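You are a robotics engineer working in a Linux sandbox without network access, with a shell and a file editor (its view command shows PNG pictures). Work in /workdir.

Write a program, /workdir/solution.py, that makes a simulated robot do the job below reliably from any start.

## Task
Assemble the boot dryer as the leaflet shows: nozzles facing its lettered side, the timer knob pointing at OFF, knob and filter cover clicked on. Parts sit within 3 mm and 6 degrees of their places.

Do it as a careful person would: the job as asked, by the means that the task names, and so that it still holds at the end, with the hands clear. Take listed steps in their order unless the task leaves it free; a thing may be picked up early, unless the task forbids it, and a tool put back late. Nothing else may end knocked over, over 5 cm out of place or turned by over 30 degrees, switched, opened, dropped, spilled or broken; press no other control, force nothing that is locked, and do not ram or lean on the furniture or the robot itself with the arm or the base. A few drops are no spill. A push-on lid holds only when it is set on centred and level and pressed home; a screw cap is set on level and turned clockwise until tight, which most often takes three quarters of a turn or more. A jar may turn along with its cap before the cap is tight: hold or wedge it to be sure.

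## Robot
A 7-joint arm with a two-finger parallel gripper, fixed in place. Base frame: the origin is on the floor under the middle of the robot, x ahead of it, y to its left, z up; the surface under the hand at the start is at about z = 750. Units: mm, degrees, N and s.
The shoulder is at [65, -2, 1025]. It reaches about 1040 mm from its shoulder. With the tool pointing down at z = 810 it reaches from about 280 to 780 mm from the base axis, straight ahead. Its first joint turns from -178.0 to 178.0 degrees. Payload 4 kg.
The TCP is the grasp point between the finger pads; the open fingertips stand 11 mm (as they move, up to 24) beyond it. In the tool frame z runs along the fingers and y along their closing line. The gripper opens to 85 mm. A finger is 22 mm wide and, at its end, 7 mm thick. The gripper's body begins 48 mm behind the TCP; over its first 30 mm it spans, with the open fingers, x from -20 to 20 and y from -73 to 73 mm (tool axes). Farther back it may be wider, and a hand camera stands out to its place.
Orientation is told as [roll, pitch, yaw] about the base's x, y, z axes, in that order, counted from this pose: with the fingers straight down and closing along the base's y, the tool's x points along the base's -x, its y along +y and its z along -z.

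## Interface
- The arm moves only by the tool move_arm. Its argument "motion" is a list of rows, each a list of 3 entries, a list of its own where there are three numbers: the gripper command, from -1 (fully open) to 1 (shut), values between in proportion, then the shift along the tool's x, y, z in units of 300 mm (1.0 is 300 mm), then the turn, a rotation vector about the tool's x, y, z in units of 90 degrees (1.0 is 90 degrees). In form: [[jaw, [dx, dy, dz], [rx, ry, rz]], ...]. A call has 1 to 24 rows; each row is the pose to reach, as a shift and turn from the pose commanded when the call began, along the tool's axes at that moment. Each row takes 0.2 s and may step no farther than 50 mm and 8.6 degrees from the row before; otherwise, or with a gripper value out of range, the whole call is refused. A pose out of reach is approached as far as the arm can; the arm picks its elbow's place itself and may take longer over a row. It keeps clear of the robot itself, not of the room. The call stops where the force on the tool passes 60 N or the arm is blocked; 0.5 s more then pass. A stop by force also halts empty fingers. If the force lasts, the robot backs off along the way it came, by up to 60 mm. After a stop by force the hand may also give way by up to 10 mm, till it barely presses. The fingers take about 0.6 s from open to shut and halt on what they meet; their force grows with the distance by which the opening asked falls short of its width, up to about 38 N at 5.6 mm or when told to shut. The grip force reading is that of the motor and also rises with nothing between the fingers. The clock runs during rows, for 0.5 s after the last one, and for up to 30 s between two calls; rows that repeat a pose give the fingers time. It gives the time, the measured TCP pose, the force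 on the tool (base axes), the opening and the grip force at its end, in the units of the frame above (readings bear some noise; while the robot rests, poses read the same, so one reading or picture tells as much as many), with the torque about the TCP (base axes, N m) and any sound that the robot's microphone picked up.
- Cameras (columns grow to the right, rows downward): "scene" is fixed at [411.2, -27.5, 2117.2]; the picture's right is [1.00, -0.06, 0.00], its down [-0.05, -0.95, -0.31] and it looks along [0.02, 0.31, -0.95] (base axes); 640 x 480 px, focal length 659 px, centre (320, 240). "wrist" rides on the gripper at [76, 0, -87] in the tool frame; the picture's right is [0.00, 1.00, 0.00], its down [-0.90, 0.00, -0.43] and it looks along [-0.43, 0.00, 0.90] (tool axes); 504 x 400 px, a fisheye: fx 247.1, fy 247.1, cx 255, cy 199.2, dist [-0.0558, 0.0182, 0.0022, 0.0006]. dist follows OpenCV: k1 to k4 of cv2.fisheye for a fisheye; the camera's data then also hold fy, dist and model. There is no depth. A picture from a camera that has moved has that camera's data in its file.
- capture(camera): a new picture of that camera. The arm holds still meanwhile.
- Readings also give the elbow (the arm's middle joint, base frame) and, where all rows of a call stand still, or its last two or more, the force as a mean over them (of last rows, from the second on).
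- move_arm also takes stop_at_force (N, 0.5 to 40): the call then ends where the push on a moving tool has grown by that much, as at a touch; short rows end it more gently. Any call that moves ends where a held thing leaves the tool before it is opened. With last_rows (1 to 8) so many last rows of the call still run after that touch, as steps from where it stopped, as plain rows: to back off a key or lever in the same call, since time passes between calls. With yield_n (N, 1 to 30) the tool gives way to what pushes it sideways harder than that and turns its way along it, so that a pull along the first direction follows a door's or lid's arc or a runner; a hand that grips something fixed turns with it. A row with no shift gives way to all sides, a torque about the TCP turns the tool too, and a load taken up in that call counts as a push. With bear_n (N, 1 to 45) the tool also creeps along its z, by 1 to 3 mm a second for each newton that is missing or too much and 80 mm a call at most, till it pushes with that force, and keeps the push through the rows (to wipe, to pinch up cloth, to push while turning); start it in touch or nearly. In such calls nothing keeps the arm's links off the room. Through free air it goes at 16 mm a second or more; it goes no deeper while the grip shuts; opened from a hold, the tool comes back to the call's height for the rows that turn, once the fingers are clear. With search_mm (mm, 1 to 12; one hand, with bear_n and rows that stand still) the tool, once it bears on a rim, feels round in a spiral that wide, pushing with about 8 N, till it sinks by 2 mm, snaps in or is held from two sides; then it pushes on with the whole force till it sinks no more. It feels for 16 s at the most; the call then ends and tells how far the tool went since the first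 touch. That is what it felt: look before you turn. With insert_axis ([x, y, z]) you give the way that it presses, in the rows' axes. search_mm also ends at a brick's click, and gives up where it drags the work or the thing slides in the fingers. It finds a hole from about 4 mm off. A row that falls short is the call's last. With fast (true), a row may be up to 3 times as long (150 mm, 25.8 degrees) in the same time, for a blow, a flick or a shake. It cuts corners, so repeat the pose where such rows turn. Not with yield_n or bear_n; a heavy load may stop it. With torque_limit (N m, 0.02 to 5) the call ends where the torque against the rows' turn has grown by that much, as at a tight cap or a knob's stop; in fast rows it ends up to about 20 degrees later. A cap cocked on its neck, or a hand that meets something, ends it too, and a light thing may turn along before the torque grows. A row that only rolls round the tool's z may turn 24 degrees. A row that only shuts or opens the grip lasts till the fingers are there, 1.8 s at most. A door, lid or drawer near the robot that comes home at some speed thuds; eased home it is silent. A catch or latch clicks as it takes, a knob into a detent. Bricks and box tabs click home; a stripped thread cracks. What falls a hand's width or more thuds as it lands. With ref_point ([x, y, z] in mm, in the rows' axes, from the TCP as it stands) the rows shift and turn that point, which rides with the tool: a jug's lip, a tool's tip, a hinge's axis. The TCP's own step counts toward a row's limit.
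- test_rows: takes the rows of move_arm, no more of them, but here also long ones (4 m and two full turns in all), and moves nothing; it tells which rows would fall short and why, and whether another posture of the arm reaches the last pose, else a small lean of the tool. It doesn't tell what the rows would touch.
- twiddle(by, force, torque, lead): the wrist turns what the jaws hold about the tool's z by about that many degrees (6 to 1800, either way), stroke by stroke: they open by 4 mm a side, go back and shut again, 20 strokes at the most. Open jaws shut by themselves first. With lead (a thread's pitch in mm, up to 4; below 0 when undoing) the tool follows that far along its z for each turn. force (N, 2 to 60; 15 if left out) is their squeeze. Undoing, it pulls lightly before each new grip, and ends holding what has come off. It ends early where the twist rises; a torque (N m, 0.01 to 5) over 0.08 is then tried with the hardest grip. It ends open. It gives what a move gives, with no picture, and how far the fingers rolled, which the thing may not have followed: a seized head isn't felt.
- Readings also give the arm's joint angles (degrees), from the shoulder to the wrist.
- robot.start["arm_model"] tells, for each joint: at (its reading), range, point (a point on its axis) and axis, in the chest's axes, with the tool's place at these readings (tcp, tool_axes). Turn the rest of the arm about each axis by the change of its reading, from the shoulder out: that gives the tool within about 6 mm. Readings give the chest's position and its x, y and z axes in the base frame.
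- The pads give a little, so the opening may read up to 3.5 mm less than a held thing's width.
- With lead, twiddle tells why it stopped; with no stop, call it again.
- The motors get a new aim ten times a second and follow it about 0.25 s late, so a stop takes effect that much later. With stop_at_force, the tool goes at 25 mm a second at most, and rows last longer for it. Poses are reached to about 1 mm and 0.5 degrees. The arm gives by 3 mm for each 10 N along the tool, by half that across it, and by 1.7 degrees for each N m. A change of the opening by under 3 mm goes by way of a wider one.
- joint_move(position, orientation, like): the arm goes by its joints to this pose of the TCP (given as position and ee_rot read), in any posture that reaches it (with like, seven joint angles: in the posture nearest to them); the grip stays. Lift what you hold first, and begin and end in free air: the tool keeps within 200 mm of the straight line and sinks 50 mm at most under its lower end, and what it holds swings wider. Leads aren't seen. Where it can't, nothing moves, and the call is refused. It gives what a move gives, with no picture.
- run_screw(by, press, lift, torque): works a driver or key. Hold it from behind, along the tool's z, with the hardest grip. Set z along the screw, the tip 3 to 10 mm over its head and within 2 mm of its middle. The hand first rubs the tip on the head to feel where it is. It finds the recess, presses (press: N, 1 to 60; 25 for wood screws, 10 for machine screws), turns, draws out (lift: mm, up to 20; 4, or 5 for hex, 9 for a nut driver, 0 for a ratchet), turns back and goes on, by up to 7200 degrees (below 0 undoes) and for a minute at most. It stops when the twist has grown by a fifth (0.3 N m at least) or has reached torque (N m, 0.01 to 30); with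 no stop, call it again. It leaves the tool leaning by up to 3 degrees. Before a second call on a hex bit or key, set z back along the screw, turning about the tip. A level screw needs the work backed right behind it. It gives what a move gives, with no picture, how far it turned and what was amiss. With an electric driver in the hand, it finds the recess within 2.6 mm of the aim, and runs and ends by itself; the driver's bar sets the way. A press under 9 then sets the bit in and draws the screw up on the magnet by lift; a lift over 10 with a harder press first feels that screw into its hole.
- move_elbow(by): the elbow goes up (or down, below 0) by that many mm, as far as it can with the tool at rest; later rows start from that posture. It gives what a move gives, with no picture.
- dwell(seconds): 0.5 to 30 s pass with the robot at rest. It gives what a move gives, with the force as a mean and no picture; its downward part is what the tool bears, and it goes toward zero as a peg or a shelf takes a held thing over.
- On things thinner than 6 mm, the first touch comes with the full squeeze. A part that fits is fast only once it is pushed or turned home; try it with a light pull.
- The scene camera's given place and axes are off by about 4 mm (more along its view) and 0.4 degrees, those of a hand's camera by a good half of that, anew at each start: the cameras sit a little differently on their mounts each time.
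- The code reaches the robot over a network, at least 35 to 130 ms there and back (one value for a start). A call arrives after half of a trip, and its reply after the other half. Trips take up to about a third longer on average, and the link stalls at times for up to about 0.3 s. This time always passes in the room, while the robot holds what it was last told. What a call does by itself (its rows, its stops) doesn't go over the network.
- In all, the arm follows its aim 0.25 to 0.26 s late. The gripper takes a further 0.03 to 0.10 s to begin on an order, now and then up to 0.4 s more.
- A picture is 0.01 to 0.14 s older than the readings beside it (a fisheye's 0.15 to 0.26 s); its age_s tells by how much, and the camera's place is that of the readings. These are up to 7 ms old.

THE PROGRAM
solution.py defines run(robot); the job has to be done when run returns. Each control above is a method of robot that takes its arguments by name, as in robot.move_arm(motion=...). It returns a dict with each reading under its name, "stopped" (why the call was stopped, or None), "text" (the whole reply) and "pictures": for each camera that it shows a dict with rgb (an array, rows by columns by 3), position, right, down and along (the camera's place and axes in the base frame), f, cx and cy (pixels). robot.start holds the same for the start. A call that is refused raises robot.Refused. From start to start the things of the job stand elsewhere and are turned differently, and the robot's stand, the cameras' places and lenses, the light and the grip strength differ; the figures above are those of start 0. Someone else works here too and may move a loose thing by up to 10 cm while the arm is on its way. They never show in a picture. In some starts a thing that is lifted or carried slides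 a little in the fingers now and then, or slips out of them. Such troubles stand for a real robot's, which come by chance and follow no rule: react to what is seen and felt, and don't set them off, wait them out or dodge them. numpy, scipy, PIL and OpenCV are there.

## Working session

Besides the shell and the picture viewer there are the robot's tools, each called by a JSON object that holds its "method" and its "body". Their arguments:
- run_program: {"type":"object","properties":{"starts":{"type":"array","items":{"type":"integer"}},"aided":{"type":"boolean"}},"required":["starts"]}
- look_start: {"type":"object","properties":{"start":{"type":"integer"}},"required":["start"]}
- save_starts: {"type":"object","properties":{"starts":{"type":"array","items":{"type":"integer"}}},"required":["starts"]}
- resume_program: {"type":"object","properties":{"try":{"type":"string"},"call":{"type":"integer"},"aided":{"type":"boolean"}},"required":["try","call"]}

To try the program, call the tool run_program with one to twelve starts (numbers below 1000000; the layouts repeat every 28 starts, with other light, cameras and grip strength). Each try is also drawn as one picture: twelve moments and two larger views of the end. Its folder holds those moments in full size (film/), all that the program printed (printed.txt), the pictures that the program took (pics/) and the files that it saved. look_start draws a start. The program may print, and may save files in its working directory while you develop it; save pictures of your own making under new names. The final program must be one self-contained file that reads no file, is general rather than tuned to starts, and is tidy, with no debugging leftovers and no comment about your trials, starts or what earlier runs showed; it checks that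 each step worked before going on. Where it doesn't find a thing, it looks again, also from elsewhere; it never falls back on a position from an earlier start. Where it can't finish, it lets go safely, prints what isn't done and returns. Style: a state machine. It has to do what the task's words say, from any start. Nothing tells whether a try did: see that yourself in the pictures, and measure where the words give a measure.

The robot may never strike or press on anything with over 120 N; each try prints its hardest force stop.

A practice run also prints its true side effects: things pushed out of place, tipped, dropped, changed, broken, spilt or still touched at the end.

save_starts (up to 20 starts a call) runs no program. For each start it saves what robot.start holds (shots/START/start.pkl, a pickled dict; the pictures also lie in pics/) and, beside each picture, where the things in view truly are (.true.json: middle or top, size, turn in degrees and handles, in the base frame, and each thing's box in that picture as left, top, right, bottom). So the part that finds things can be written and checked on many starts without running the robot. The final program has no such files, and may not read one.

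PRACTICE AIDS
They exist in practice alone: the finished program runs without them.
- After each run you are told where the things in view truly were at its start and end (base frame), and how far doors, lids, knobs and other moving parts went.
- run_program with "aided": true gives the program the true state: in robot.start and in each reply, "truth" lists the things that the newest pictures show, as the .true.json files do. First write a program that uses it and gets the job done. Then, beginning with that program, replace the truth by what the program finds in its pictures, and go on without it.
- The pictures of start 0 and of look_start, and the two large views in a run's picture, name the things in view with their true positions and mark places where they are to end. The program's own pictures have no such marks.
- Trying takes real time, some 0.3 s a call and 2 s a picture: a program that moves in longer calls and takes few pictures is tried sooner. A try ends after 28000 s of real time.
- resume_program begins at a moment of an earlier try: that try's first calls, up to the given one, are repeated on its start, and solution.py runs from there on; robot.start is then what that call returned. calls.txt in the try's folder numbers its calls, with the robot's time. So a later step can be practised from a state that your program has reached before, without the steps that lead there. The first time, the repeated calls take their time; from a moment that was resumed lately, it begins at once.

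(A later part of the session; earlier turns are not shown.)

```bash
cd /workdir; cat src/60*.py src/65*.py
```

```text
# ----------------------------------------------------------------------------
# The arm: what it reaches, and the calls that move it.
# ----------------------------------------------------------------------------

CAMERA_OUTWARD = TOOL_DOWN @ yawed(180)
ROW_SHIFT, ROW_TURN, MOST_ROWS = 45.0, 8.0, 24


class Reach:
    """The arm as shoulder, elbow and wrist, with the elbow up."""

    def __init__(self, start):
        model = start["arm_model"]
        points = np.array(model["point"], float)
        self.shoulder = np.array(start["chest position"]) + (*points[0, :2], points[1, 2])
        self.upper, self.fore = np.linalg.norm(points[[3, 5]] - points[[1, 3]], axis=1)
        self.hand = np.linalg.norm(model["tcp"] - points[5])
        self.longest = self.upper + self.fore - 6
        self.ranges = np.array(model["range"], float) + (3, -3)
        self.ranges[4:] = (-100, 100), (10, self.ranges[5, 1]), self.ranges[6] + (5, -5)

    def wrist(self, tool):
        return tool[..., :3, 3] - self.hand * tool[..., :3, 2]

    def postures(self, tools):
        """For a stack of tool poses: whether the arm can take them, its joint angles, and the elbow's place."""
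        span = self.wrist(tools) - self.shoulder
        distance = np.linalg.norm(span, axis=1)
        length = np.clip(distance, self.upper - self.fore + 1, self.longest)
        raised = np.arccos((self.upper ** 2 + length ** 2 - self.fore ** 2) / (2 * self.upper * length))
        bend = np.degrees(np.arccos((length ** 2 - self.upper ** 2 - self.fore ** 2) / (2 * self.upper * self.fore)))
        swing, pitch = heading(span), np.degrees(np.arccos(span[:, 2] / distance) - raised)
        upper_arm, forearm = (Rotation.from_euler("ZY", np.c_[swing, down], degrees=True) for down in (pitch, pitch + bend))
        hand = forearm.inv().as_matrix() @ tools[:, :3, :3]
        joints = np.c_[swing, pitch, 0 * swing, bend, -heading(hand[:, :, 2]), tilt_of(hand), heading(hand[:, 2])]
        possible = (length == distance) & np.all((joints >= self.ranges[:, 0]) & (joints <= self.ranges[:, 1]), 1)
        return possible, joints, self.shoulder + upper_arm.apply(UP * self.upper)

    def posture(self, tool):
        return tuple(values[0] for values in self.postures(tool[None]))

    def attainable(self, tool):
        """A pose near this one that the arm can take: drawn in or out, and less twisted if need be."""
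        polar = self.polar(tool)
        easy = np.r_[polar[:3], 0, 25, polar[5] / 2]
        for values in np.linspace(polar, easy, 21):
            tool = self.from_polar(*values)
            span = self.wrist(tool) - self.shoulder
            radius = np.hypot(*span[:2])
            farthest = np.sqrt(max((self.longest - 1) ** 2 - span[2] ** 2, 0))
            tool = shifted(tool, np.r_[span[:2], 0] * (min(max(radius, 200), farthest) / radius - 1))
            if self.posture(tool)[0]:
                break
        return tool

    def polar(self, tool):
        """Bearing, distance and height from the shoulder; lean (sideways, outward) and twist."""
        span = tool[:3, 3] - self.shoulder
        local = yawed(-heading(span)) @ tool[:3, :3]
        axis = unit(np.cross(-UP, local[:, 2])) * (180 - tilt_of(local))
        twist = heading(turn(-axis) @ local[:, 0])
        return np.array([heading(span), np.hypot(*span[:2]), tool[2, 3], axis[0], -axis[1], twist])

    def from_polar(self, bearing, distance, height, sideways=0.0, outward=0.0, twist=0.0):
        position = np.r_[self.shoulder[:2], height] + yawed(bearing) @ (distance, 0, 0)
        return pose(position, yawed(bearing) @ turn([sideways, -outward, 0]) @ yawed(twist) @ CAMERA_OUTWARD)

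    def arc(self, start, goal):
        """Poses on a way round the shoulder."""
        return [self.attainable(self.from_polar(*values)) for values in np.linspace(self.polar(start), self.polar(goal), 9)[1:]]

    def track(self, start, goal, step, via=()):
        """Level poses from start to goal, turning on the way so that the wrist never winds past its stop."""
        first, last = self.polar(start), self.polar(goal)
        corners = np.array([start[:3, 3], *via, goal[:3, 3]]) - self.shoulder
        run = np.r_[0, np.cumsum(flat_distance(corners[1:], corners[:-1]) + 1e-6)]
        bearing, _, _, sideways, outward, twist = last - first
        steps = int(max(run[-1] / step, np.linalg.norm([sideways, outward, bearing + twist]) / (ROW_TURN - 1))) + 1
        places = np.array([np.interp(np.linspace(0, run[-1], steps + 1), run, corners[:, k]) for k in (0, 1)]).T
        return np.array([self.from_polar(heading(place), np.hypot(*place), first[2], *lean)
                         for place, lean in zip(places, np.linspace(first[3:], last[3:], steps + 1))])


def straight(start, goal, step=ROW_SHIFT):
    """Evenly spaced poses after start, up to goal."""
    shift, angle = goal[:3, 3] - start[:3, 3], turn_vector(start[:3, :3].T @ goal[:3, :3])
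    steps = int(max(np.linalg.norm(shift) / step, np.linalg.norm(angle) / ROW_TURN)) + 1
    return [pose(start[:3, 3] + shift * k / steps, start[:3, :3] @ turn(angle * k / steps))
            for k in range(1, steps + 1)]


def backed_off(tool, distance):
    return shifted(tool, -distance * tool[..., :3, 2])


class Arm:
    """Moves the robot. Poses are in the frame in which the wrist camera's place is given."""

    def __init__(self, robot):
        self.robot, self.reading = robot, robot.start
        self.reach = Reach(robot.start)
        self.lens = np.zeros(7)
        self.offset = np.zeros(3)
        self.jaw = -1.0
        self.clicked = False

    @property
    def tool(self):
        rotation = Rotation.from_euler("xyz", self.reading["ee_rot"], degrees=True).as_matrix() @ TOOL_DOWN
        return pose(self.reading["position"] + self.offset, rotation)

    @property
    def opening(self):
        return self.reading["width"]

    @property
    def push(self):
        """The force with which the surroundings hold the tool up."""
        return self.reading["wrist_force"][2]

    def look(self):
        view = View(self.robot.capture(camera="wrist")["pictures"]["wrist"], self.lens, self.opening)
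        self.offset = view.tool[:3, 3] - self.reading["position"]
        return view

    def send(self, poses, **options):
        back = inverse(self.tool)
        rows = [[self.jaw, ((back @ p)[:3, 3] / 300).tolist(), (turn_vector(back @ p) / 90).tolist()] for p in poses]
        self.reading = self.robot.move_arm(motion=rows, **options)
        sounds = "".join(line for line in self.reading["text"].splitlines() if line.startswith("heard"))
        self.clicked |= "snap" in sounds or "click" in sounds
        return not self.reading["stopped"]

    def follow(self, path, step=ROW_SHIFT, **options):
        """Go through the poses and come to rest. False if the arm was stopped or fell short."""
        path = list(path)
        while path:
            rows = []
            while path and len(rows) < MOST_ROWS - 2:
                leg = straight(rows[-1] if rows else self.tool, path[0], step)
                room = MOST_ROWS - 2 - len(rows)
                rows += leg[:room]
                if len(leg) <= room:
                    path.pop(0)
            if not self.send(rows + rows[-1:] * 2, **options):
                return False
            miss = inverse(self.tool) @ rows[-1]
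            if np.linalg.norm(miss[:3, 3]) > 12 or np.linalg.norm(turn_vector(miss)) > 4:
                return False
        return True

    def settle(self, goal):
        """Go to a near pose, and correct until the tool is well within a millimetre of it."""
        for _ in range(3):
            if not self.follow([goal], 10, stop_at_force=8) or flat_distance(self.tool[:3, 3], goal[:3, 3]) < 0.8:
                break

    def feel_down(self, force, radius):
        """Bear down on a rim and feel round until the held thing sinks in."""
        self.send([self.tool] * 4, bear_n=force, search_mm=radius, insert_axis=(-self.tool[2, :3]).tolist())

    def push_down(self, distance, force, step=1.0):
        self.follow([shifted(self.tool, -distance * UP)], step, stop_at_force=max(force - max(self.push, 0), 2))

    def ease_off(self):
        """Rise until the tool hardly presses; the arm gives by 0.3 mm for each newton."""
        if self.push > 2:
            self.follow([shifted(self.tool, 0.3 * self.push * UP)])

    def raise_elbow(self):
        possible, _, elbow = self.reach.posture(self.tool)
        sag = elbow[2] - self.reading["elbow"][2]
        if possible and sag > 30:
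            self.reading = self.robot.move_elbow(by=float(sag))

    def mend_posture(self):
        """The elbow and the upper arm's roll drift in long moves. Only for use in free air."""
        self.raise_elbow()
        if abs(self.reading["joint angles"][2]) > 30:
            self.jump(self.tool)

    def set_opening(self, opening):
        """Takes effect with the next move."""
        self.jaw = float(np.clip(1 - 2 * opening / FULL_OPENING, -1, 1))

    def grip(self, opening, at=None):
        self.set_opening(opening)
        return self.send([self.tool if at is None else at] * 5)

    def jump(self, goal):
        """Go by the joints, into the elbow-up posture."""
        possible, joints, _ = self.reach.posture(goal)
        if not possible:
            return False
        angles = Rotation.from_matrix(goal[:3, :3] @ TOOL_DOWN).as_euler("xyz", degrees=True)
        try:
            self.reading = self.robot.joint_move(position=(goal[:3, 3] - self.offset).tolist(),
                                                 orientation=angles.tolist(), like=joints.tolist())
        except self.robot.Refused:
            return False
        return not self.reading["stopped"]


# ----------------------------------------------------------------------------
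# What is known of the table.
# ----------------------------------------------------------------------------

CLUTTER_HEIGHT = 40.0
RELIEF_HALF, RELIEF_CELL = 800.0, 2.0


def disc(radius, cell):
    return cv2.getStructuringElement(cv2.MORPH_ELLIPSE, (2 * int(radius / cell) + 1,) * 2)


@dataclass
class Scene:
    base: np.ndarray = None
    leaflet: np.ndarray = None
    loose: list = field(default_factory=list)
    filled: list = field(default_factory=list)
    clutter: np.ndarray = field(default_factory=lambda: np.zeros((0, 3)))
    borders: np.ndarray = None      # of the area that the kit stands on, which is surely table

    @property
    def floor(self):
        return self.base[2, 3]

    @property
    def dryer(self):
        return dryer_shape(tuple(self.filled)), self.base

    def bodies(self, without=None):
        leaflet = [] if self.leaflet is None else [(LEAFLET.shape, self.leaflet)]
        return [self.dryer, *leaflet, *(part.body for part in self.loose if part is not without)]

    def place_of(self, seat):
        return self.base @ seat.frame

    def open_seats(self):
        """The empty seats of the first unfinished step."""
        remaining = ([seat for seat in step if seat not in self.filled] for step in STEPS)
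        return next((seats for seats in remaining if seats), [])

    def missing(self, kind):
        needed = sum(seat.kind is kind for seat in SEATS if seat not in self.filled)
        return needed - sum(part.kind is kind for part in self.loose)

    def on_deck(self, point):
        return bool(np.all(np.abs(apply(inverse(self.base), point)[:2]) < DECK_HALF + 5))

    def inside(self, points):
        """How far the points lie within the kit's area."""
        return -np.max(points[..., :2] @ self.borders[:, :2].T + self.borders[:, 2], -1)

    def is_clutter(self, point):
        return np.sum(flat_distance(self.clutter, point) < 12) > 15

    def has_room_for(self, part):
        """Whether a part could be there, given the other parts."""
        return all(flat_distance(part.centre, other.centre) > 30 for other in self.loose)

    def add(self, part):
        self.loose.append(part)
        self.clutter = self.clutter[flat_distance(self.clutter, part.centre) > part.kind.shape.radius]

    def set_aside(self, part):
        """Treat something that was taken for a part as clutter."""
        self.loose.remove(part)
        self.clutter = np.vstack([self.clutter, apply(part.frame, part.kind.shape.cloud)])

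    def note_obstacle(self, tool, opening):
        tips = [(0, side * (opening / 2 + 4), tip_length(opening)) for side in (-1, 1)]
        self.clutter = np.vstack([self.clutter, apply(tool, tips)])

    def map_table(self, table):
        """Note the kit's area, and the things on the table that are no part of the kit."""
        fixed = [apply(frame, shape.corners) for shape, frame in self.bodies()[:len(self.bodies()) - len(self.loose)]]
        self.borders = ConvexHull(np.vstack([*fixed, *(part.centre for part in self.loose)])[:, :2]).equations
        covered = np.zeros(table.times_seen.shape, np.uint8)
        for part in self.loose:
            cells = (apply(part.frame, part.kind.shape.corners) - table.points[0, 0])[:, :2] / CELL
            cv2.fillConvexPoly(covered, cv2.convexHull(cells.round().astype(np.int32)), 1)
        bare, covered = table.bare(), cv2.dilate(covered, disc(14, CELL)) > 0
        labels = cv2.connectedComponents(cv2.erode(np.uint8(bare), disc(4, CELL)))[1]
        near_base = (flat_distance(table.points, self.base[:3, 3]) < 200) & (labels > 0)
        top = np.uint8(labels == np.bincount(labels[near_base], minlength=2)[1:].argmax() + 1)
        outline = cv2.fillConvexPoly(np.zeros_like(top), cv2.convexHull(cv2.findNonZero(top)), 1) > 0
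        strange = np.uint8(outline & ~bare & ~covered & (table.times_seen > 1))
        self.clutter = table.points[cv2.morphologyEx(strange, cv2.MORPH_OPEN, disc(8, CELL)) > 0] + CLUTTER_HEIGHT * UP


class Relief:
    """How high things stand on the table, on a grid."""

    def __init__(self, scene, points):
        self.floor, self.corner = scene.floor, scene.base[:2, 3] - RELIEF_HALF
        self.heights = np.zeros((int(2 * RELIEF_HALF / RELIEF_CELL),) * 2, np.float32)
        np.maximum.at(self.heights, self.cells(points), points[:, 2] - self.floor)
        self.heights = cv2.morphologyEx(self.heights, cv2.MORPH_CLOSE, disc(6, RELIEF_CELL))
        self._grown = {}

    def cells(self, points):
        index = np.clip((points[..., :2] - self.corner) / RELIEF_CELL, 0, len(self.heights) - 1).astype(np.int32)
        return index[..., 1], index[..., 0]

    def shortfall(self, points, margin):
        """How far each set of points would have to rise to clear everything by the margin."""
        if margin not in self._grown:
            raised = np.where(self.heights > 0, self.heights + np.float32(0.7 * margin), np.float32(2.5))
            self._grown[margin] = cv2.dilate(raised, disc(margin, RELIEF_CELL)) + np.float32(self.floor)
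        return (self._grown[margin][self.cells(points)] - points[..., 2]).max(-1)

    def room(self, points):
        """The distance from each point to the nearest thing."""
        return cv2.distanceTransform(np.uint8(self.heights == 0), cv2.DIST_L2, 5)[self.cells(points)] * RELIEF_CELL
```

```bash
cd /workdir; cat src/70*.py
```

```text
# ----------------------------------------------------------------------------
# Planning: grasps, places to put a part, and ways between them.
# ----------------------------------------------------------------------------

LEAST_GAP = 4
GAP_COSTS = ((16, 0.3), (12, 0.6), (8, 1.2), (LEAST_GAP, 4.0))     # for having less than that gap
STOPOVER_COST = 5.0
MOST_LEAN = 72.0
PARTS_TOP = 100.0       # no loose part stands taller
SURVEY_HEIGHT = 315.0   # of the TCP over the table; clears the leaflets
CARRYING_GAP = 30.0     # under a carried part: it has not far to fall, and room to slide
LOOK_HEIGHT = 15.0      # above a seat's hover height, for the first look at it
WITHDRAWAL = 60.0       # of the open hand from a part that it has let go
SPINS = np.array([pose(rotation=yawed(angle)) for angle in range(0, 360, 15)])
NO_WAY = np.inf


@lru_cache(maxsize=32)
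def hand_points(opening):
    """Points on the surface of the hand."""
    points = []
    for boxes, spacing in ((finger_boxes(opening)[:-2], 12), (finger_boxes(opening)[-2:] + HOUSING_BOXES, 24)):
        for low, high in boxes:
            ticks = [np.linspace(a, b, int((b - a) / spacing) + 2) for a, b in zip(low, high)]
            grid = np.array(list(itertools.product(*ticks)))
            points.append(grid[np.any((grid == low) | (grid == high), 1)])
    return np.vstack(points)


def hand_gap(tool, opening, points):
    """The distance from the hand to the nearest of the points."""
    low, high = np.array(finger_boxes(opening) + HOUSING_BOXES, float).transpose(1, 0, 2)[:, :, None]
    local = apply(inverse(tool), points)
    return np.linalg.norm(np.maximum(np.maximum(low - local, local - high), 0), axis=-1).min()


@dataclass
class Grasps:
    """Tool poses in a part's frame. Those of one family differ only by a turn about the part's axis."""
    tools: np.ndarray
    costs: np.ndarray
    families: np.ndarray

    def best_kin(self, costs):
        """For each grasp, the index of the cheapest one in its family."""
        order = np.lexsort((costs, self.families))
        return order[np.searchsorted(self.families[order], self.families)]


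@lru_cache(maxsize=None)
def grasps_of(kind):
    """The grasps with the pads flat on the part's sides."""
    def fits(tool):
        return (hand_gap(tool, kind.width + 6, kind.shape.cloud) > 0.5 and
                all(hand_gap(backed_off(tool, back), kind.width + 12, kind.shape.cloud) > 2.5 for back in (20, 40)))

    found = []
    for (rank, hold), lean in itertools.product(enumerate(kind.holds), range(-180, 180, 10)):
        section = pose((0, -hold.ahead, hold.height), turn([hold.tilt, 0, 0]))
        tools = backed_off(section @ SPINS @ pose(rotation=turn([0, lean, 0]) @ TOOL_DOWN),
                           tip_length(kind.width) - hold.overshoot)
        if kind is NOZZLE:
            found += [([tool], 0.6 * rank) for tool in (tools if hold.round else tools[6::12]) if fits(tool)]
        elif fits(tools[0]):
            found.append((tools, 0.6 * rank))
    rows = [(tool, cost, family) for family, (tools, cost) in enumerate(found) for tool in tools]
    return Grasps(*map(np.array, zip(*rows)))


def hover_height(seat):
    return (seat.hover if seat else 5) + LOOK_HEIGHT


@dataclass
class Transfer:
    """A plan to take a part to a seat, or to a place on the table if seat is None."""
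    part: Thing
    grip: np.ndarray        # the part's pose in the tool frame
    opening: float          # of the fingers as they come down around it
    goal: np.ndarray        # the part's pose in its place
    seat: Seat
    cost: float

    @property
    def pick(self):
        return self.part.frame @ inverse(self.grip)

    @property
    def release(self):
        return self.goal @ inverse(self.grip)

    @property
    def hover(self):
        return shifted(self.release, hover_height(self.seat) * UP)


class Planner:
    """Plans the handling of one part (or none) among the other things as they stand now."""

    def __init__(self, reach, scene, part=None):
        self.reach, self.scene, self.part = reach, scene, part
        points = np.vstack([apply(frame, shape.cloud) for shape, frame in scene.bodies(part)])
        self.known, self.all = Relief(scene, points), Relief(scene, np.vstack([points, scene.clutter]))

    # ---- costs of stacks of tool poses -------------------------------------

    def arm_points(self, tools, opening):
        """Points on the hand and on the underside of the forearm."""
        wrists, elbows = self.reach.wrist(tools), self.reach.postures(tools)[2]
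        axis = np.linspace(wrists, (wrists + elbows) / 2, 5, axis=1)
        underside = np.vstack([ring(55, 0, sides=8), ring(40, -40, sides=8), ring(0, -55, sides=1)])
        forearm = (axis[:, :, None] + underside).reshape(len(tools), -1, 3)
        return np.hstack([apply(tools, hand_points(round(opening))), forearm])

    def strain(self, tools):
        """The cost of poses by their lean and by how near they take the arm to its limits."""
        possible, joints, _ = self.reach.postures(tools)
        lean, bend, twist = 180 - tilt_of(tools), joints[:, 3], np.abs(joints[:, 6])
        costs = ((lean / 30) ** 2 + 2 * np.maximum(-tools[:, 2, 0], 0) + ramp(bend, 35, 15) + ramp(bend, 130, 142)
                 + 0.2 * (twist / 180) ** 2 + ramp(twist, 140, 170))
        for nearby in (backed_off(tools, 70), shifted(tools, 45 * UP)):
            possible &= self.reach.postures(nearby)[0]
        return np.where(possible & (lean < MOST_LEAN), costs, NO_WAY)

    def handling(self, tools, opening):
        """The cost of coming to these poses, or of leaving them, along the fingers."""
        costs = self.strain(tools)
        tight = np.flatnonzero(costs < NO_WAY)
        if len(tight):
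            points = np.hstack([self.arm_points(backed_off(tools[tight], back), opening) for back in (0, 30, 65)])
            for relief, (gap, cost) in zip((self.all,) * len(GAP_COSTS) + (self.known,), (*GAP_COSTS, (LEAST_GAP, NO_WAY))):
                short = relief.shortfall(points, gap) > 0
                tight, points = tight[short], points[short]
                costs[tight] += cost
        return costs

    def let_go_heights(self, tools):
        """How far above its place the part has to be let go, so that the fingers stay clear."""
        points = apply(tools, hand_points(round(self.part.kind.width + 12)))
        return np.maximum(self.known.shortfall(points, LEAST_GAP) + 0.01, 0)

    def placing(self, tools, seat, most_fall):
        """The cost of putting the part down with these poses."""
        costs = self.strain(tools)
        fair = np.flatnonzero(costs < NO_WAY)
        heights = self.let_go_heights(tools[fair]) if most_fall else np.zeros(len(fair))
        costs[fair] = self.handling(shifted(tools[fair], np.minimum(heights, most_fall)[:, None] * UP),
                                    self.part.kind.width + 12) + heights / (10 if seat else 2)
        return costs

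    def seating(self, grasps, seat):
        """For each grasp, the cost of seating the part and the tool's pose for it."""
        tools = self.scene.place_of(seat) @ grasps.tools
        costs = self.placing(tools, seat, 0 if seat.kind.clicks else seat.depth - 7)
        kin = slice(None) if seat.kind.directed else grasps.best_kin(costs)
        return costs[kin], tools[kin]

    def picking(self, frame):
        """For each of the part's grasps, the cost of taking it so and the opening to come with."""
        grasps = grasps_of(self.part.kind)
        openings = np.minimum(self.part.kind.width + np.array([24, 12]), FULL_OPENING)
        costs = np.array([self.handling(frame @ grasps.tools, opening) + k for k, opening in enumerate(openings)])
        sight = np.linspace(CAMERA_IN_TOOL[:3, 3], (0, 0, 15), 12)[:-3]
        blind = self.known.shortfall(apply(frame @ grasps.tools, sight), 8) > 0
        return costs.min(0) + grasps.costs + 2 * blind, openings[costs.argmin(0)]

    # ---- ways to the seat --------------------------------------------------

    def table_grid(self, spacing, inside):
        ticks = span(RELIEF_HALF, spacing)
        places = self.scene.base[:3, 3] + [(x, y, 0) for x in ticks for y in ticks]
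        return places[self.scene.inside(places) > inside]

    @cached_property
    def spots(self):
        """Free places on the table: where the part is, and the roomiest ones near it."""
        part, places = self.part, self.table_grid(15, 25)
        room = self.all.room(places)
        merit = np.minimum(room, 120) - 0.1 * flat_distance(places, part.centre)
        fallen = not part.upright and self.all.room(part.centre) > part.kind.shape.radius + 8
        chosen = [part.centre] if fallen and self.scene.inside(part.centre) > 0 else []
        for k in np.argsort(-merit):
            if len(chosen) < 8 and room[k] > part.kind.shape.radius + 15 and all(
                    flat_distance(places[k], other) > 70 for other in chosen):
                chosen.append(places[k])
        return chosen

    @cached_property
    def stopovers(self):
        """Resting poses of the part at the free places."""
        part, kind = self.part, self.part.kind
        rotations = list(SPINS[:None if kind is NOZZLE else 1, :3, :3])
        if not part.upright:
            lying = max(kind.rests, key=lambda rest: rest[2] @ part.frame[2, :3]) if kind is NOZZLE else ON_SIDE
            rotations += list(SPINS[::2, :3, :3] @ lying)
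        return [Thing(kind, resting_pose(kind, rotation, spot, self.scene.floor))
                for spot in self.spots for rotation in rotations]

    def setting_down(self, grasps, most_fall=0):
        """For each stopover and grasp, the cost of that pose, and the best grasp of the same family."""
        costs = np.array([self.placing(stop.frame @ grasps.tools, None, most_fall) for stop in self.stopovers])
        return costs, np.array([grasps.best_kin(row) for row in costs])

    def costs_onward(self, seat):
        """For each stopover, the cost of the way from there to the seat."""
        grasps = grasps_of(self.part.kind)
        costs, kin = self.setting_down(grasps)
        seating = self.seating(grasps, seat)[0]
        seating = np.array([seating[grasps.best_kin(seating)] + (0 if stop.ready else NO_WAY) for stop in self.stopovers])
        onward = np.full(len(costs), NO_WAY)
        for _ in range(2):
            by_table = (np.take_along_axis(costs, kin, 1) + onward[:, None]).min(0)
            onward = (costs + grasps.costs + np.minimum(seating, by_table)).min(1) + STOPOVER_COST
        return onward

    def to_seat(self, grasps, picking, openings, seat):
        """The best transfer straight to the seat; its cost is NO_WAY if there is none."""
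        costs, tools = self.seating(grasps, seat)
        k = np.argmin(costs + picking)
        grip = inverse(grasps.tools[k])
        return Transfer(self.part, grip, openings[k], tools[k] @ grip, seat, costs[k] + picking[k])

    def to_table(self, grasps, picking, openings, onward, most_fall=0):
        """The best transfer to a stopover, given the cost of going on from each."""
        costs, kin = self.setting_down(grasps, most_fall)
        ways = np.array([flat_distance(stop.centre, self.part.centre) / 300 for stop in self.stopovers])
        costs = np.take_along_axis(costs, kin, 1) + picking + (onward + ways)[:, None]
        stop, k = np.unravel_index(costs.argmin(), costs.shape)
        grip = inverse(grasps.tools[k])
        release = self.stopovers[stop].frame @ grasps.tools[kin[stop, k]]
        return Transfer(self.part, grip, openings[k], release @ grip, None, costs[stop, k])

    def direct(self, seat):
        picking, openings = self.picking(self.part.frame)
        way = flat_distance(self.part.centre, self.scene.place_of(seat)[:3, 3]) / 300
        return self.to_seat(grasps_of(self.part.kind), picking + (way if self.part.ready else NO_WAY), openings, seat)

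    def indirect(self, seat):
        return self.to_table(grasps_of(self.part.kind), *self.picking(self.part.frame), self.costs_onward(seat))

    def out_of_the_way(self, place):
        """A transfer that clears the part away from a place."""
        onward = [NO_WAY if flat_distance(stop.centre, place) < 150 else 3 * (not stop.upright) for stop in self.stopovers]
        return self.to_table(grasps_of(self.part.kind), *self.picking(self.part.frame), np.array(onward))

    def as_held(self, move, seat):
        """The best way on for a part that is already in the hand: to the seat if one is given, or to the table."""
        spins = SPINS[:1 if self.part.kind is NOZZLE else None]
        grasps = Grasps(spins @ inverse(move.grip), None, np.zeros(len(spins), int))
        picking, openings = np.r_[0, np.full(len(spins) - 1, NO_WAY)], [move.opening] * len(spins)
        if seat:
            return self.to_seat(grasps, picking, openings, seat)
        onward = np.array([8.0 * (not stop.upright) for stop in self.stopovers])
        return self.to_table(grasps, picking, openings, onward, 15)

    # ---- ways through the air ----------------------------------------------

    def standoff(self, tool):
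        """The pose behind a grasp from which the hand looks, clear above the loose parts."""
        rise = self.scene.floor + PARTS_TOP + 12 - apply(tool, hand_points(FULL_OPENING))[:, 2].min()
        choices = (backed_off(tool, back) for back in np.linspace(np.clip(rise / -tool[2, 2], 70, 125), 70, 4))
        return next((choice for choice in choices if self.reach.posture(choice)[0]), backed_off(tool, 70))

    def lift(self, tools, opening, grip=None):
        """How far the poses must rise: a load stays low, an empty hand above all loose parts."""
        points = self.arm_points(tools, opening)
        if grip is None:
            height = PARTS_TOP + 35
        else:
            height, points = CARRYING_GAP, np.hstack([points, apply(tools @ grip, self.part.kind.shape.cloud[::3])])
        return np.maximum(self.all.shortfall(points, 18) + 12, self.scene.floor + height - points[..., 2].min(1))

    def cleared(self, tool, opening, grip=None):
        """A pose near this one that is attainable and clear of everything."""
        for _ in range(3):
            tool = self.reach.attainable(shifted(tool, max(self.lift(tool[None], opening, grip)[0], 0) * UP))
        return tool

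    def against_table(self, tool, grip):
        """A pose near this one from which the camera sees the held part with bare table behind it."""
        centre = apply(tool @ grip, self.part.kind.shape.centre)
        ray = unit(centre - apply(tool, CAMERA_IN_TOOL[:3, 3]))
        behind = centre + ray * min((centre[2] - self.scene.floor) / max(-ray[2], 0.1), 250)
        places = self.table_grid(20, 0)
        place = places[np.argmax(np.minimum(self.all.room(places), 55) - 0.15 * flat_distance(places, behind))]
        return self.cleared(shifted(tool, (place - behind) * (1, 1, 0)), self.part.kind.width, grip)

    def viewpoints(self, target, distance, styles):
        """Free tool poses that look at target, one for each (sideways lean, outward lean, twist)."""
        bearing = heading(target - self.reach.shoulder)
        aim = CAMERA_IN_TOOL[:3, 3] + turn([0, -14, 0]) @ UP * distance
        for style in styles:
            rotation = self.reach.from_polar(bearing, 0, 0, *style)[:3, :3]
            tool = pose(target - rotation @ aim, rotation)
            if self.scene.borders is not None and self.scene.inside(tool[:3, 3]) < -120:
                tool[2, 3] = max(tool[2, 3], self.scene.floor + SURVEY_HEIGHT)
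            yield self.cleared(self.reach.attainable(tool), FULL_OPENING)

    def route(self, start, goal, opening, step, grip=None):
        """Poses that rise from start and lead to above goal. A load goes where a fall would do least harm."""
        def way(via):
            tools = self.reach.track(start, goal, step, via)
            heights = np.r_[start[2, 3], start[2, 3] + self.lift(tools, opening, grip), goal[2, 3]]
            heights = np.max([heights[:-2], heights[1:-1], heights[2:]], 0)
            run = np.cumsum(np.r_[0, flat_distance(tools[1:, :3, 3], tools[:-1, :3, 3]) + 5])
            tools[:, 2, 3] = np.max(heights - np.abs(run - run[:, None]), 1)
            harm = 1 + 20 * ~self.reach.postures(tools)[0] + (tools[:, 2, 3] - min(start[2, 3], goal[2, 3])) / 40
            if grip is not None:
                places = apply(tools @ grip, self.part.kind.shape.centre[None])[:, 0]
                harm *= 1 + ramp(self.scene.inside(places), 50, -50) + (self.all.heights[self.all.cells(places)] > 0)
            return np.trapezoid(harm, run), tools

        detours = [] if self.scene.borders is None else self.table_grid(150 if grip is None else 60, 0)
        length = flat_distance(start[:3, 3], goal[:3, 3])
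        ways = [way([place]) for place in detours
                if flat_distance(start[:3, 3], place) + flat_distance(place, goal[:3, 3]) < 1.5 * length + 50]
        tools = min([way([]), *ways], key=lambda option: option[0])[1]
        possible = self.reach.postures(tools)[0]
        return [tool if fine else self.cleared(tool, opening, grip) for tool, fine in zip(tools, possible)]


def plan_next(reach, scene, parts, seat):
    """The next transfer towards filling the seat with one of the parts, or None."""
    def cheapest(moves):
        return min((move for move in moves if move.cost < NO_WAY), key=lambda move: move.cost, default=None)

    planners = [Planner(reach, scene, part) for part in parts]
    moves = [planner.direct(seat) for planner in planners]
    if min(move.cost for move in moves) > STOPOVER_COST + 2:
        moves += [planner.indirect(seat) for planner in planners if planner.spots]
    if cheapest(moves):
        return cheapest(moves)
    place = parts[0].centre
    neighbours = [other for other in scene.loose if 0 < flat_distance(other.centre, place) < 150]
    for other in sorted(neighbours, key=lambda other: flat_distance(other.centre, place)):
        planner = Planner(reach, scene, other)
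        if planner.spots and (move := cheapest([planner.out_of_the_way(place)])):
            return move
    return None
```

```bash
cd /workdir; cat src/80*.py
```

```text
# ----------------------------------------------------------------------------
# The job, as a state machine. Each state is a method that returns the next state.
# ----------------------------------------------------------------------------

TABLE_HEIGHT = 750.0
SURVEY_HALF = 520.0
CONVINCING, DOUBTFUL = 0.48, 0.27
AIM_TOLERANCE = 3.0
FREE_STEP, LOADED_STEP = 40.0, 20.0     # per row
MOST_SETBACKS = 20                      # for one seat
TRIES_PER_GRASP = 3


class State(Enum):
    UNFOLD = auto()
    FIND_BASE = auto()
    SURVEY = auto()
    CHOOSE = auto()
    SEARCH = auto()
    FIND_DRYER = auto()
    APPROACH = auto()
    GRASP = auto()
    CARRY = auto()
    ALIGN = auto()
    MEASURE = auto()
    REPLAN = auto()
    LOWER = auto()
    TURN = auto()
    PRESS = auto()
    RELEASE = auto()
    INSPECT = auto()
    REVIEW = auto()
    GIVE_UP = auto()
    WITHDRAW = auto()
    DONE = auto()


class Assembly:
    def __init__(self, robot):
        self.arm, self.scene = Arm(robot), Scene()
        self.reach = self.arm.reach
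        self.move = None        # the transfer in progress
        self.gauge = None       # only while a part is in the hand
        self.views = []         # of the part that is about to be grasped
        self.hints = []         # places to look at for missing parts
        self.misses = 0         # failed tries to seat the part with this grasp
        self.setbacks = 0
        self.reviews = 0

    def run(self):
        state = State.UNFOLD
        while state is not State.DONE:
            try:
                state = getattr(self, state.name.lower())()
            except self.arm.robot.Refused as refusal:
                ending = state in (State.GIVE_UP, State.WITHDRAW)
                state = State.DONE if ending else self.setback(f"a call was refused: {refusal}", State.GIVE_UP)

    def setback(self, what, then):
        print(f"Setback: {what}.")
        self.setbacks += 1
        return then if self.setbacks <= MOST_SETBACKS else State.GIVE_UP

    # ---- moving ------------------------------------------------------------

    @property
    def holding(self):
        return self.gauge is not None

    def planner(self):
        return Planner(self.reach, self.scene, self.move.part if self.holding else None)

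    def travel(self, goal):
        arm = self.arm
        if self.holding:
            step, opening, grip = LOADED_STEP, self.move.part.kind.width, self.move.grip
        else:
            step, opening, grip = FREE_STEP, FULL_OPENING * (1 - arm.jaw) / 2, None
        if not arm.follow(self.planner().route(arm.tool, goal, opening, step, grip), step + 5):
            return False
        arm.raise_elbow() if self.holding else arm.mend_posture()
        return arm.follow([goal], step)

    def back_away(self):
        self.arm.follow([self.reach.attainable(backed_off(self.arm.tool, WITHDRAWAL))], LOADED_STEP)

    def rise(self, height):
        self.arm.follow([self.reach.attainable(shifted(self.arm.tool, height * UP))], LOADED_STEP)

    def let_go(self):
        self.arm.ease_off()
        self.arm.grip(self.move.part.kind.width + 12)
        self.gauge = None
        self.back_away()

    def still_holding(self):
        return self.arm.opening > self.move.part.kind.width - 8

    def dropped(self):
        part, arm = self.move.part, self.arm
        self.gauge = None
        self.lose(part, apply(arm.tool @ self.move.grip, part.kind.shape.centre))
        arm.grip(FULL_OPENING)
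        self.back_away()
        return self.setback(f"the {part.kind.name} slipped out of the fingers", State.CHOOSE)

    # ---- looking -----------------------------------------------------------

    def look_at(self, target, distance, styles):
        views = []
        if not self.holding:
            self.arm.set_opening(FULL_OPENING)
        for tool in self.planner().viewpoints(target, distance, styles):
            if self.travel(tool):
                views.append(self.arm.look())
        return views

    def look_from_above(self, *polar):
        arm, goal = self.arm, self.reach.attainable(self.reach.from_polar(*polar))
        raised = self.reach.attainable(shifted(arm.tool, max(goal[2, 3] - arm.tool[2, 3], 0) * UP))
        if not arm.follow([raised, *self.reach.arc(raised, goal)]):
            arm.jump(goal)
        arm.mend_posture()
        return arm.look()

    def adopt(self, views, middle, half, fallen):
        """Add missing parts that the views show; note doubtful ones as places to look at."""
        scene = self.scene
        for kind in (NOZZLE, COVER, EXTENSION, TUBE, FILTER, KNOB):
            if scene.missing(kind) <= 0:
                continue
            found = find_parts(views, kind, kind.rests if fallen else [UPRIGHT], middle, half, scene.floor,
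                               scene.bodies(), 12)
            for score, part in sorted(found, key=lambda f: flat_distance(f[1].centre, middle) / 2000 - f[0]):
                if scene.missing(kind) > 0 and score > DOUBTFUL and scene.has_room_for(part):
                    if score > CONVINCING:
                        scene.add(part)
                    else:
                        self.hints.append(part.centre)

    def lose(self, part, *places):
        self.scene.loose.remove(part)
        self.hints += [*places, part.centre]

    def held_bodies(self, view):
        return [(self.move.part.kind.shape, view.tool @ self.move.grip)] if self.holding else []

    def parts_in_place(self, view, focus):
        """Check the loose parts around focus against a new picture, and forget those that have gone."""
        scene, unchanged = self.scene, True
        for part in [part for part in scene.loose if flat_distance(part.centre, focus) < 190]:
            frame, score, seen = refit([view], part, scene.bodies(part))
            if seen > 0.6 and score < DOUBTFUL:
                print(f"The {part.kind.name} is no longer where it was.")
                self.lose(part)
                unchanged = False
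        return unchanged

    def dryer_in_place(self, view, about=None):
        """Check the dryer against a new picture; with about, also refine its pose around that point."""
        scene = self.scene
        others = scene.bodies(self.move.part if self.holding else None)[1:] + self.held_bodies(view)
        pivot = scene.base if about is None else pose(about)
        frame = fit([view], scene.dryer, pivot, [3, 3, 0, 0, 0, 1], others)
        score, seen = quality([view], (scene.dryer[0], frame), others)
        if about is not None and score > CONVINCING and seen > 0.4:
            self.relocate_dryer(frame)
        return score > DOUBTFUL or seen < 0.4

    def relocate_dryer(self, frame):
        if self.move and self.move.seat:
            self.move.goal = frame @ inverse(self.scene.base) @ self.move.goal
        self.scene.base = frame

    def seated_pose(self, views, seat):
        """The pose of the part in a seat, or None if the views do not show it there."""
        kind, frame, others = seat.kind, self.scene.place_of(seat), self.scene.bodies()
        if kind is NOZZLE:
            frame = scan(views, kind.shape, turned_about(frame, frame[:3, 3], span(40, 5)), 0, 2, others)[0]
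        frame = fit(views, (kind.shape, frame), frame, [0.6, 0.6, 0.6, 0.3, 0.3, 5 * (kind is NOZZLE)], others)
        score, seen = quality(views, (kind.shape, frame), others)
        if score < DOUBTFUL and seen > 0.5:
            return None
        aims = [pointer_heading(view, frame) for view in views] if kind is KNOB else []
        aims = [wrap(aim + 90) for aim in aims if aim is not None]
        return frame @ pose(rotation=yawed(np.median(aims))) if aims else frame

    def fault_at(self, views, seat):
        """What is wrong with the part in a seat, or None. A part that points the wrong way counts as loose."""
        scene = self.scene
        frame = self.seated_pose(views, seat)
        if frame is None:
            self.hints = [scene.place_of(seat)[:3, 3]]
            return f"the {seat.kind.name} is not in its seat"
        askew = wrap(heading(frame[:, 0]) - heading(scene.base[:, 0]))
        if seat.kind.directed and abs(askew) > AIM_TOLERANCE:
            scene.add(Thing(seat.kind, frame))
            return f"the {seat.kind.name} is turned by {askew:.0f} degrees"
        return None

    # ---- states: finding things --------------------------------------------

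    def unfold(self):
        """Rise above everything on the table and turn the camera outward."""
        arm = self.arm
        arm.look()
        arm.follow([shifted(arm.tool, max(TABLE_HEIGHT + SURVEY_HEIGHT + 60 - arm.tool[2, 3], 0) * UP)])
        bearing = self.reach.polar(arm.tool)[0]
        for distance in (450, 400, 500):
            if arm.jump(self.reach.from_polar(bearing, distance, TABLE_HEIGHT + SURVEY_HEIGHT + 50, 0, 30)):
                break
        return State.FIND_BASE

    def find_base(self):
        bearing = self.reach.polar(self.arm.tool)[0]
        for outward, change in itertools.product((30, 45), (0, 35, -35, -70, 70, 105, -105)):
            view = self.look_from_above(np.clip(bearing + change, -165, 165), 450, TABLE_HEIGHT + SURVEY_HEIGHT + 30,
                                        0, outward)
            self.scene.base = find_base([view], TABLE_HEIGHT)
            if self.scene.base is not None:
                return State.SURVEY
        return self.setback("the base was not found", State.GIVE_UP)

    def survey(self):
        """Look all round the base, calibrate the camera on it, and map the table."""
        scene, lens = self.scene, self.arm.lens
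        bearing, distance = self.reach.polar(scene.base @ pose(rotation=TOOL_DOWN))[:2]
        aside, height = np.degrees(220 / distance), scene.floor + SURVEY_HEIGHT
        views = [self.look_from_above(bearing + side * aside, reach, height, 0, outward, twist)
                 for side, reach, outward, twist in (
                     (0, distance - 80, 15, 100), (1, distance - 120, 25, 0), (1.2, 330, 15, 0), (-1.2, 330, 15, 0),
                     (-1, distance - 120, 25, 0), (0, distance - 80, 15, -100), (0, distance - 150, 25, 0))]
        base = find_base(views[-1:], scene.floor)
        if base is None:
            return self.setback("the base is no longer where it was", State.FIND_BASE)

        def calibrate(frame, pictures):
            return fit(pictures, (BASE.shape, frame), frame, [20, 20, 10, 0, 0, 10], reaches=(5, 3, 2, 1.5, 1.5),
                       lens_slack=[3, 3, 3, 0.4, 0.4, 0.4, 0.5])

        scene.base = calibrate(base, views)
        scene.leaflet = find_leaflet([views[k] for k in (0, 1, 4, 5)], scene.base)
        scene.base = calibrate(scene.base, views + self.look_at(
            apply(scene.base, (0, 0, DECK_HEIGHT)), 230, ((0, 30, 0), (20, 10, 120), (-20, 10, -120))))
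        if quality(views, scene.dryer)[0] < 0.6:
            lens[:] = 0
            return self.setback("the pictures of the base do not agree", State.SURVEY)
        fixed = scene.bodies()
        self.adopt(views, scene.base[:3, 3], SURVEY_HALF, False)
        scene.map_table(TableMap(views, scene.base[:3, 3], SURVEY_HALF, scene.floor, fixed))
        return State.CHOOSE

    def search(self):
        """Look for missing parts: first where they were last seen, then all round the base."""
        scene = self.scene
        around = [apply(scene.base, yawed(angle) @ (radius, 0, 0))
                  for radius in (230, 430) for angle in range(0, 360, 45)]
        if self.hints:
            around.sort(key=lambda place: flat_distance(place, self.hints[0]))
        visited = []
        while any(scene.missing(kind) > 0 for kind in PART_KINDS) and (self.hints or around):
            target = np.r_[(self.hints or around).pop(0)[:2], scene.floor]
            if 200 < flat_distance(target, self.reach.shoulder) < 1000 and all(flat_distance(target, v) > 50 for v in visited):
                visited.append(target)
                views = self.look_at(target, 320, ((0, 25, 0), (15, 10, 100), (-15, 10, -100)))
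                if views:
                    if not self.dryer_in_place(views[0]):
                        return State.FIND_DRYER
                    self.parts_in_place(views[0], target)
                    self.adopt(views, target, 260, True)
        self.hints = []
        kind = scene.open_seats()[0].kind
        if all(part.kind is not kind for part in scene.loose):
            return self.setback(f"the {kind.name} was not found", State.GIVE_UP)
        return State.CHOOSE

    def find_dryer(self):
        scene = self.scene
        for distance, styles in ((380, ((0, 25, 0), (0, 15, 100))), (450, ((0, 35, 0), (0, 15, -100)))):
            views = self.look_at(apply(scene.base, (0, 0, DECK_HEIGHT)), distance, styles)
            frame = find_dryer(views, scene.dryer, [body for view in views for body in self.held_bodies(view)])
            if frame is not None:
                self.relocate_dryer(frame)
                return self.setback("the dryer had to be found again", State.REPLAN if self.holding else State.CHOOSE)
        return self.setback("the dryer was not found again", State.GIVE_UP)

    # ---- states: taking a part ---------------------------------------------

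    def choose(self):
        """Pick the next seat in the leaflet's order, and a part and a grasp for it."""
        scene, seats = self.scene, self.scene.open_seats()
        if not seats:
            return State.REVIEW
        kind = seats[0].kind
        parts = [part for part in scene.loose if part.kind is kind]
        if not parts or self.hints and any(scene.missing(other) > 0 for other in PART_KINDS):
            return State.SEARCH

        def farthest_seat_from(point, sign):
            return max(seats, key=lambda seat: sign * flat_distance(scene.place_of(seat)[:3, 3], point))

        astray = [part for part in parts if scene.on_deck(part.centre) or not part.upright][:1]
        on_deck = astray and scene.on_deck(astray[0].centre)
        seat = farthest_seat_from(astray[0].centre, -1) if on_deck else farthest_seat_from(self.reach.shoulder, 1)
        self.move = plan_next(self.reach, scene, astray or parts, seat)
        if self.move is None:
            return self.setback(f"there is no way to take the {kind.name} to its place", State.GIVE_UP)
        return State.APPROACH

    def approach(self):
        """Go to just behind the grasp and check the part and its neighbours from there."""
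        move, part, scene = self.move, self.move.part, self.scene
        self.arm.set_opening(move.opening)
        if not self.travel(self.planner().standoff(move.pick)):
            self.back_away()
            return self.setback(f"the way to the {part.kind.name} is blocked", State.CHOOSE)
        view = self.arm.look()
        if not self.dryer_in_place(view):
            return State.FIND_DRYER
        if not self.parts_in_place(view, part.centre):
            return self.setback("things have moved", State.CHOOSE)
        planned, self.views = part.frame, [view]
        part.frame = refit(self.views, part, scene.bodies(part))[0]
        if part.kind in (KNOB, COVER):
            part.frame = right_way_round(view, part)
        if part.kind is KNOB and part.upright:
            aim = pointer_heading(view, part.frame)
            if aim is None:
                scene.set_aside(part)
                self.hints = [scene.base[:3, 3]]
                return self.setback("this red thing has no pointer", State.CHOOSE)
            part.frame = part.frame @ pose(rotation=yawed(aim + 90))
        change = inverse(planned) @ part.frame
        if np.linalg.norm(change[:3, 3]) > 5 or np.linalg.norm(turn_vector(change)) > 5:
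            return State.CHOOSE
        return State.GRASP

    def grasp(self):
        arm, move, part = self.arm, self.move, self.move.part
        if not arm.follow([move.pick], 10, stop_at_force=6):
            self.scene.note_obstacle(arm.tool, move.opening)
            self.back_away()
            return self.setback(f"the fingers met something beside the {part.kind.name}", State.CHOOSE)
        view = arm.look()
        others = self.scene.bodies(part)
        part.frame = refit(self.views + [view], part, others)[0]
        score, seen = quality([view], part.body, others)
        if score < DOUBTFUL and seen > 0.4:
            self.back_away()
            self.lose(part)
            return self.setback(f"the {part.kind.name} is not between the fingers", State.CHOOSE)
        if np.linalg.norm(move.pick[:3, 3] - arm.tool[:3, 3]) > 1.2:
            arm.follow([move.pick], 3, stop_at_force=6)
        arm.grip(0)
        if abs(arm.opening - part.kind.width) > 5:
            arm.grip(move.opening)
            self.back_away()
            self.lose(part)
            return self.setback(f"the fingers did not close on the {part.kind.name} as they should", State.CHOOSE)
        grip = inverse(arm.tool) @ part.frame
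        grip[1, 3] = move.grip[1, 3]
        self.gauge, self.misses, arm.clicked = GripGauge(arm.look(), part.kind, grip), 0, False
        move.grip = self.gauge.first_grip
        if move.grip is not grip:
            return self.setback(f"the {part.kind.name} has shifted as the fingers closed", State.REPLAN)
        in_its_seat = move.seat and np.linalg.norm(part.frame[:3, 3] - move.goal[:3, 3]) < 3 and part.upright
        return State.TURN if in_its_seat else State.CARRY

    # ---- states: putting it in its place -----------------------------------

    def carry(self):
        arrived = self.travel(self.move.hover)
        if not self.still_holding():
            return self.dropped()
        if not arrived:
            self.rise(40)
            return self.setback("the way to the place is blocked", State.CARRY)
        return State.ALIGN

    def align(self):
        """Check the part in the hand and its place in one picture."""
        move = self.move
        view = self.arm.look()
        if not self.gauge.confirms(view, move.grip):
            return State.MEASURE
        aim = pointer_heading(view.of_held_part(), move.grip) if move.part.kind is KNOB else None
        if aim is not None:
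            move.grip = move.grip @ pose(rotation=yawed(aim + 90))
            if abs(wrap(aim + 90)) > 8:
                return self.setback("the knob has turned in the fingers", State.REPLAN)
        return State.LOWER if not move.seat or self.dryer_in_place(view, move.goal[:3, 3]) else State.FIND_DRYER

    def measure(self):
        """Find out how the part sits in the fingers now."""
        move = self.move
        self.travel(self.planner().against_table(self.arm.tool, move.grip))
        if not self.still_holding():
            return self.dropped()
        grip = self.gauge.measure(self.arm.look(), move.grip)
        if grip is not None:
            move.grip = grip
            return self.setback(f"the {move.part.kind.name} has slid in the fingers", State.REPLAN)
        self.travel(move.hover)
        return State.LOWER if self.still_holding() else self.dropped()

    def replan(self):
        """Find a way on for a part that the hand no longer holds as planned: to its seat, else to the table."""
        move, planner = self.move, self.planner()
        move.part.frame = self.arm.tool @ move.grip
        for seat in (move.seat if self.misses < TRIES_PER_GRASP else None, None):
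            if (seat or planner.spots) and (new := planner.as_held(move, seat)).cost < NO_WAY:
                self.move = new
                return State.CARRY
        return self.setback(f"the {move.part.kind.name} cannot be put down as it is held", State.GIVE_UP)

    def lower(self):
        """Feel the part down into its seat, or onto the table."""
        arm, move, kind, seat = self.arm, self.move, self.move.part.kind, self.move.seat
        fall = 0 if seat and kind.clicks else self.planner().let_go_heights(move.release[None])[0]
        arm.settle(shifted(move.release, max(seat.hover if seat else 5, fall) * UP))

        def remaining():
            return arm.tool[2, 3] - move.release[2, 3] - fall

        def caught():
            return seat and self.still_holding() and not arm.clicked and remaining() > 3 + 2 * kind.clicks

        if self.still_holding():
            arm.push_down(remaining() + 1.5, 5, 1.5)
        if caught():
            arm.push_down(remaining() + 1.5, 8)
        if caught():
            arm.feel_down(8, 5)
        if not self.still_holding():
            return self.dropped()
        if seat and kind.clicks:
            return State.PRESS if remaining() < 6 else self.missed()
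        return State.RELEASE if not seat or remaining() < max(3, seat.depth - 8 - fall) else self.missed()

    def missed(self):
        self.arm.follow([self.move.hover], 5, stop_at_force=20)
        if not self.still_holding():
            return self.dropped()
        self.misses += 1
        return self.setback(f"the {self.move.part.kind.name} did not go home",
                            State.MEASURE if self.misses < TRIES_PER_GRASP else State.REPLAN)

    def turn(self):
        """Turn a part that is already in its seat to where it should point."""
        move = self.move
        if move.part.kind.directed:
            angle = wrap(heading(move.goal[:, 0]) - heading(move.part.frame[:, 0]))
            steps = np.linspace(0, angle, int(abs(angle) / 3) + 2)[1:]
            self.arm.follow(turned_about(self.arm.tool, move.part.frame[:3, 3], steps), torque_limit=0.5)
        if move.part.kind.clicks:
            self.arm.push_down(6, 14)
        return State.RELEASE

    def press(self):
        """Press the cover or the knob on until it clicks."""
        for force in (14, 20, 26):
            if not self.arm.clicked:
                self.arm.push_down(0.3 * force + 1, force)
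        if not self.still_holding():
            return self.dropped()
        return State.RELEASE if self.arm.clicked else self.missed()

    def release(self):
        self.let_go()
        return State.INSPECT

    def inspect(self):
        move, part, scene = self.move, self.move.part, self.scene
        view = self.arm.look()
        if move.seat is None:
            part.frame = move.goal
            part.frame = refit([view], part, scene.bodies(part))[0]
            self.parts_in_place(view, part.centre)
            return self.setback(f"the {part.kind.name} had to be set down on the way", State.CHOOSE)
        scene.loose.remove(part)
        fault = self.fault_at([view], move.seat)
        if fault:
            return self.setback(fault, State.CHOOSE)
        scene.filled.append(move.seat)
        self.setbacks = 0
        print(f"Fitted: {part.kind.name} ({len(scene.filled)} of {len(SEATS)}).")
        return State.CHOOSE

    # ---- states: ending ----------------------------------------------------

    def review(self):
        """Look the finished dryer over from three sides."""
        scene = self.scene
        self.reviews += 1
        views = self.look_at(apply(scene.base, (0, 0, 130)), 280, ((0, 35, 0), (15, 15, 100), (-15, 15, -100)))
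        if views and not self.dryer_in_place(views[0]):
            return State.FIND_DRYER
        for seat in reversed(SEATS):
            if seat.kind in (NOZZLE, KNOB, COVER):
                scene.filled.remove(seat)
                fault = self.fault_at(views, seat)
                if fault:
                    return self.setback(fault, State.CHOOSE if self.reviews < 4 else State.GIVE_UP)
                scene.filled.append(seat)
        print("The boot dryer is assembled.")
        return State.WITHDRAW

    def give_up(self):
        """Set down what the hand holds, and tell what is left."""
        arm, scene = self.arm, self.scene
        if self.holding:
            for spot in self.planner().spots[:1]:
                self.travel(self.reach.attainable(pose((*spot[:2], scene.floor + 150), arm.tool[:3, :3])))
            arm.push_down(arm.tool[2, 3] - scene.floor, 4, 3)
            self.let_go()
        print("Not done: " + ", ".join(seat.kind.name for seat in SEATS if seat not in scene.filled) + ".")
        return State.WITHDRAW

    def withdraw(self):
        if self.scene.base is not None:
            bearing = heading(self.scene.base[:3, 3] - self.reach.shoulder)
            self.travel(self.reach.from_polar(bearing, 380, self.scene.floor + SURVEY_HEIGHT + 50, 0, 20))
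        return State.DONE


def run(robot):
    Assembly(robot).run()
```

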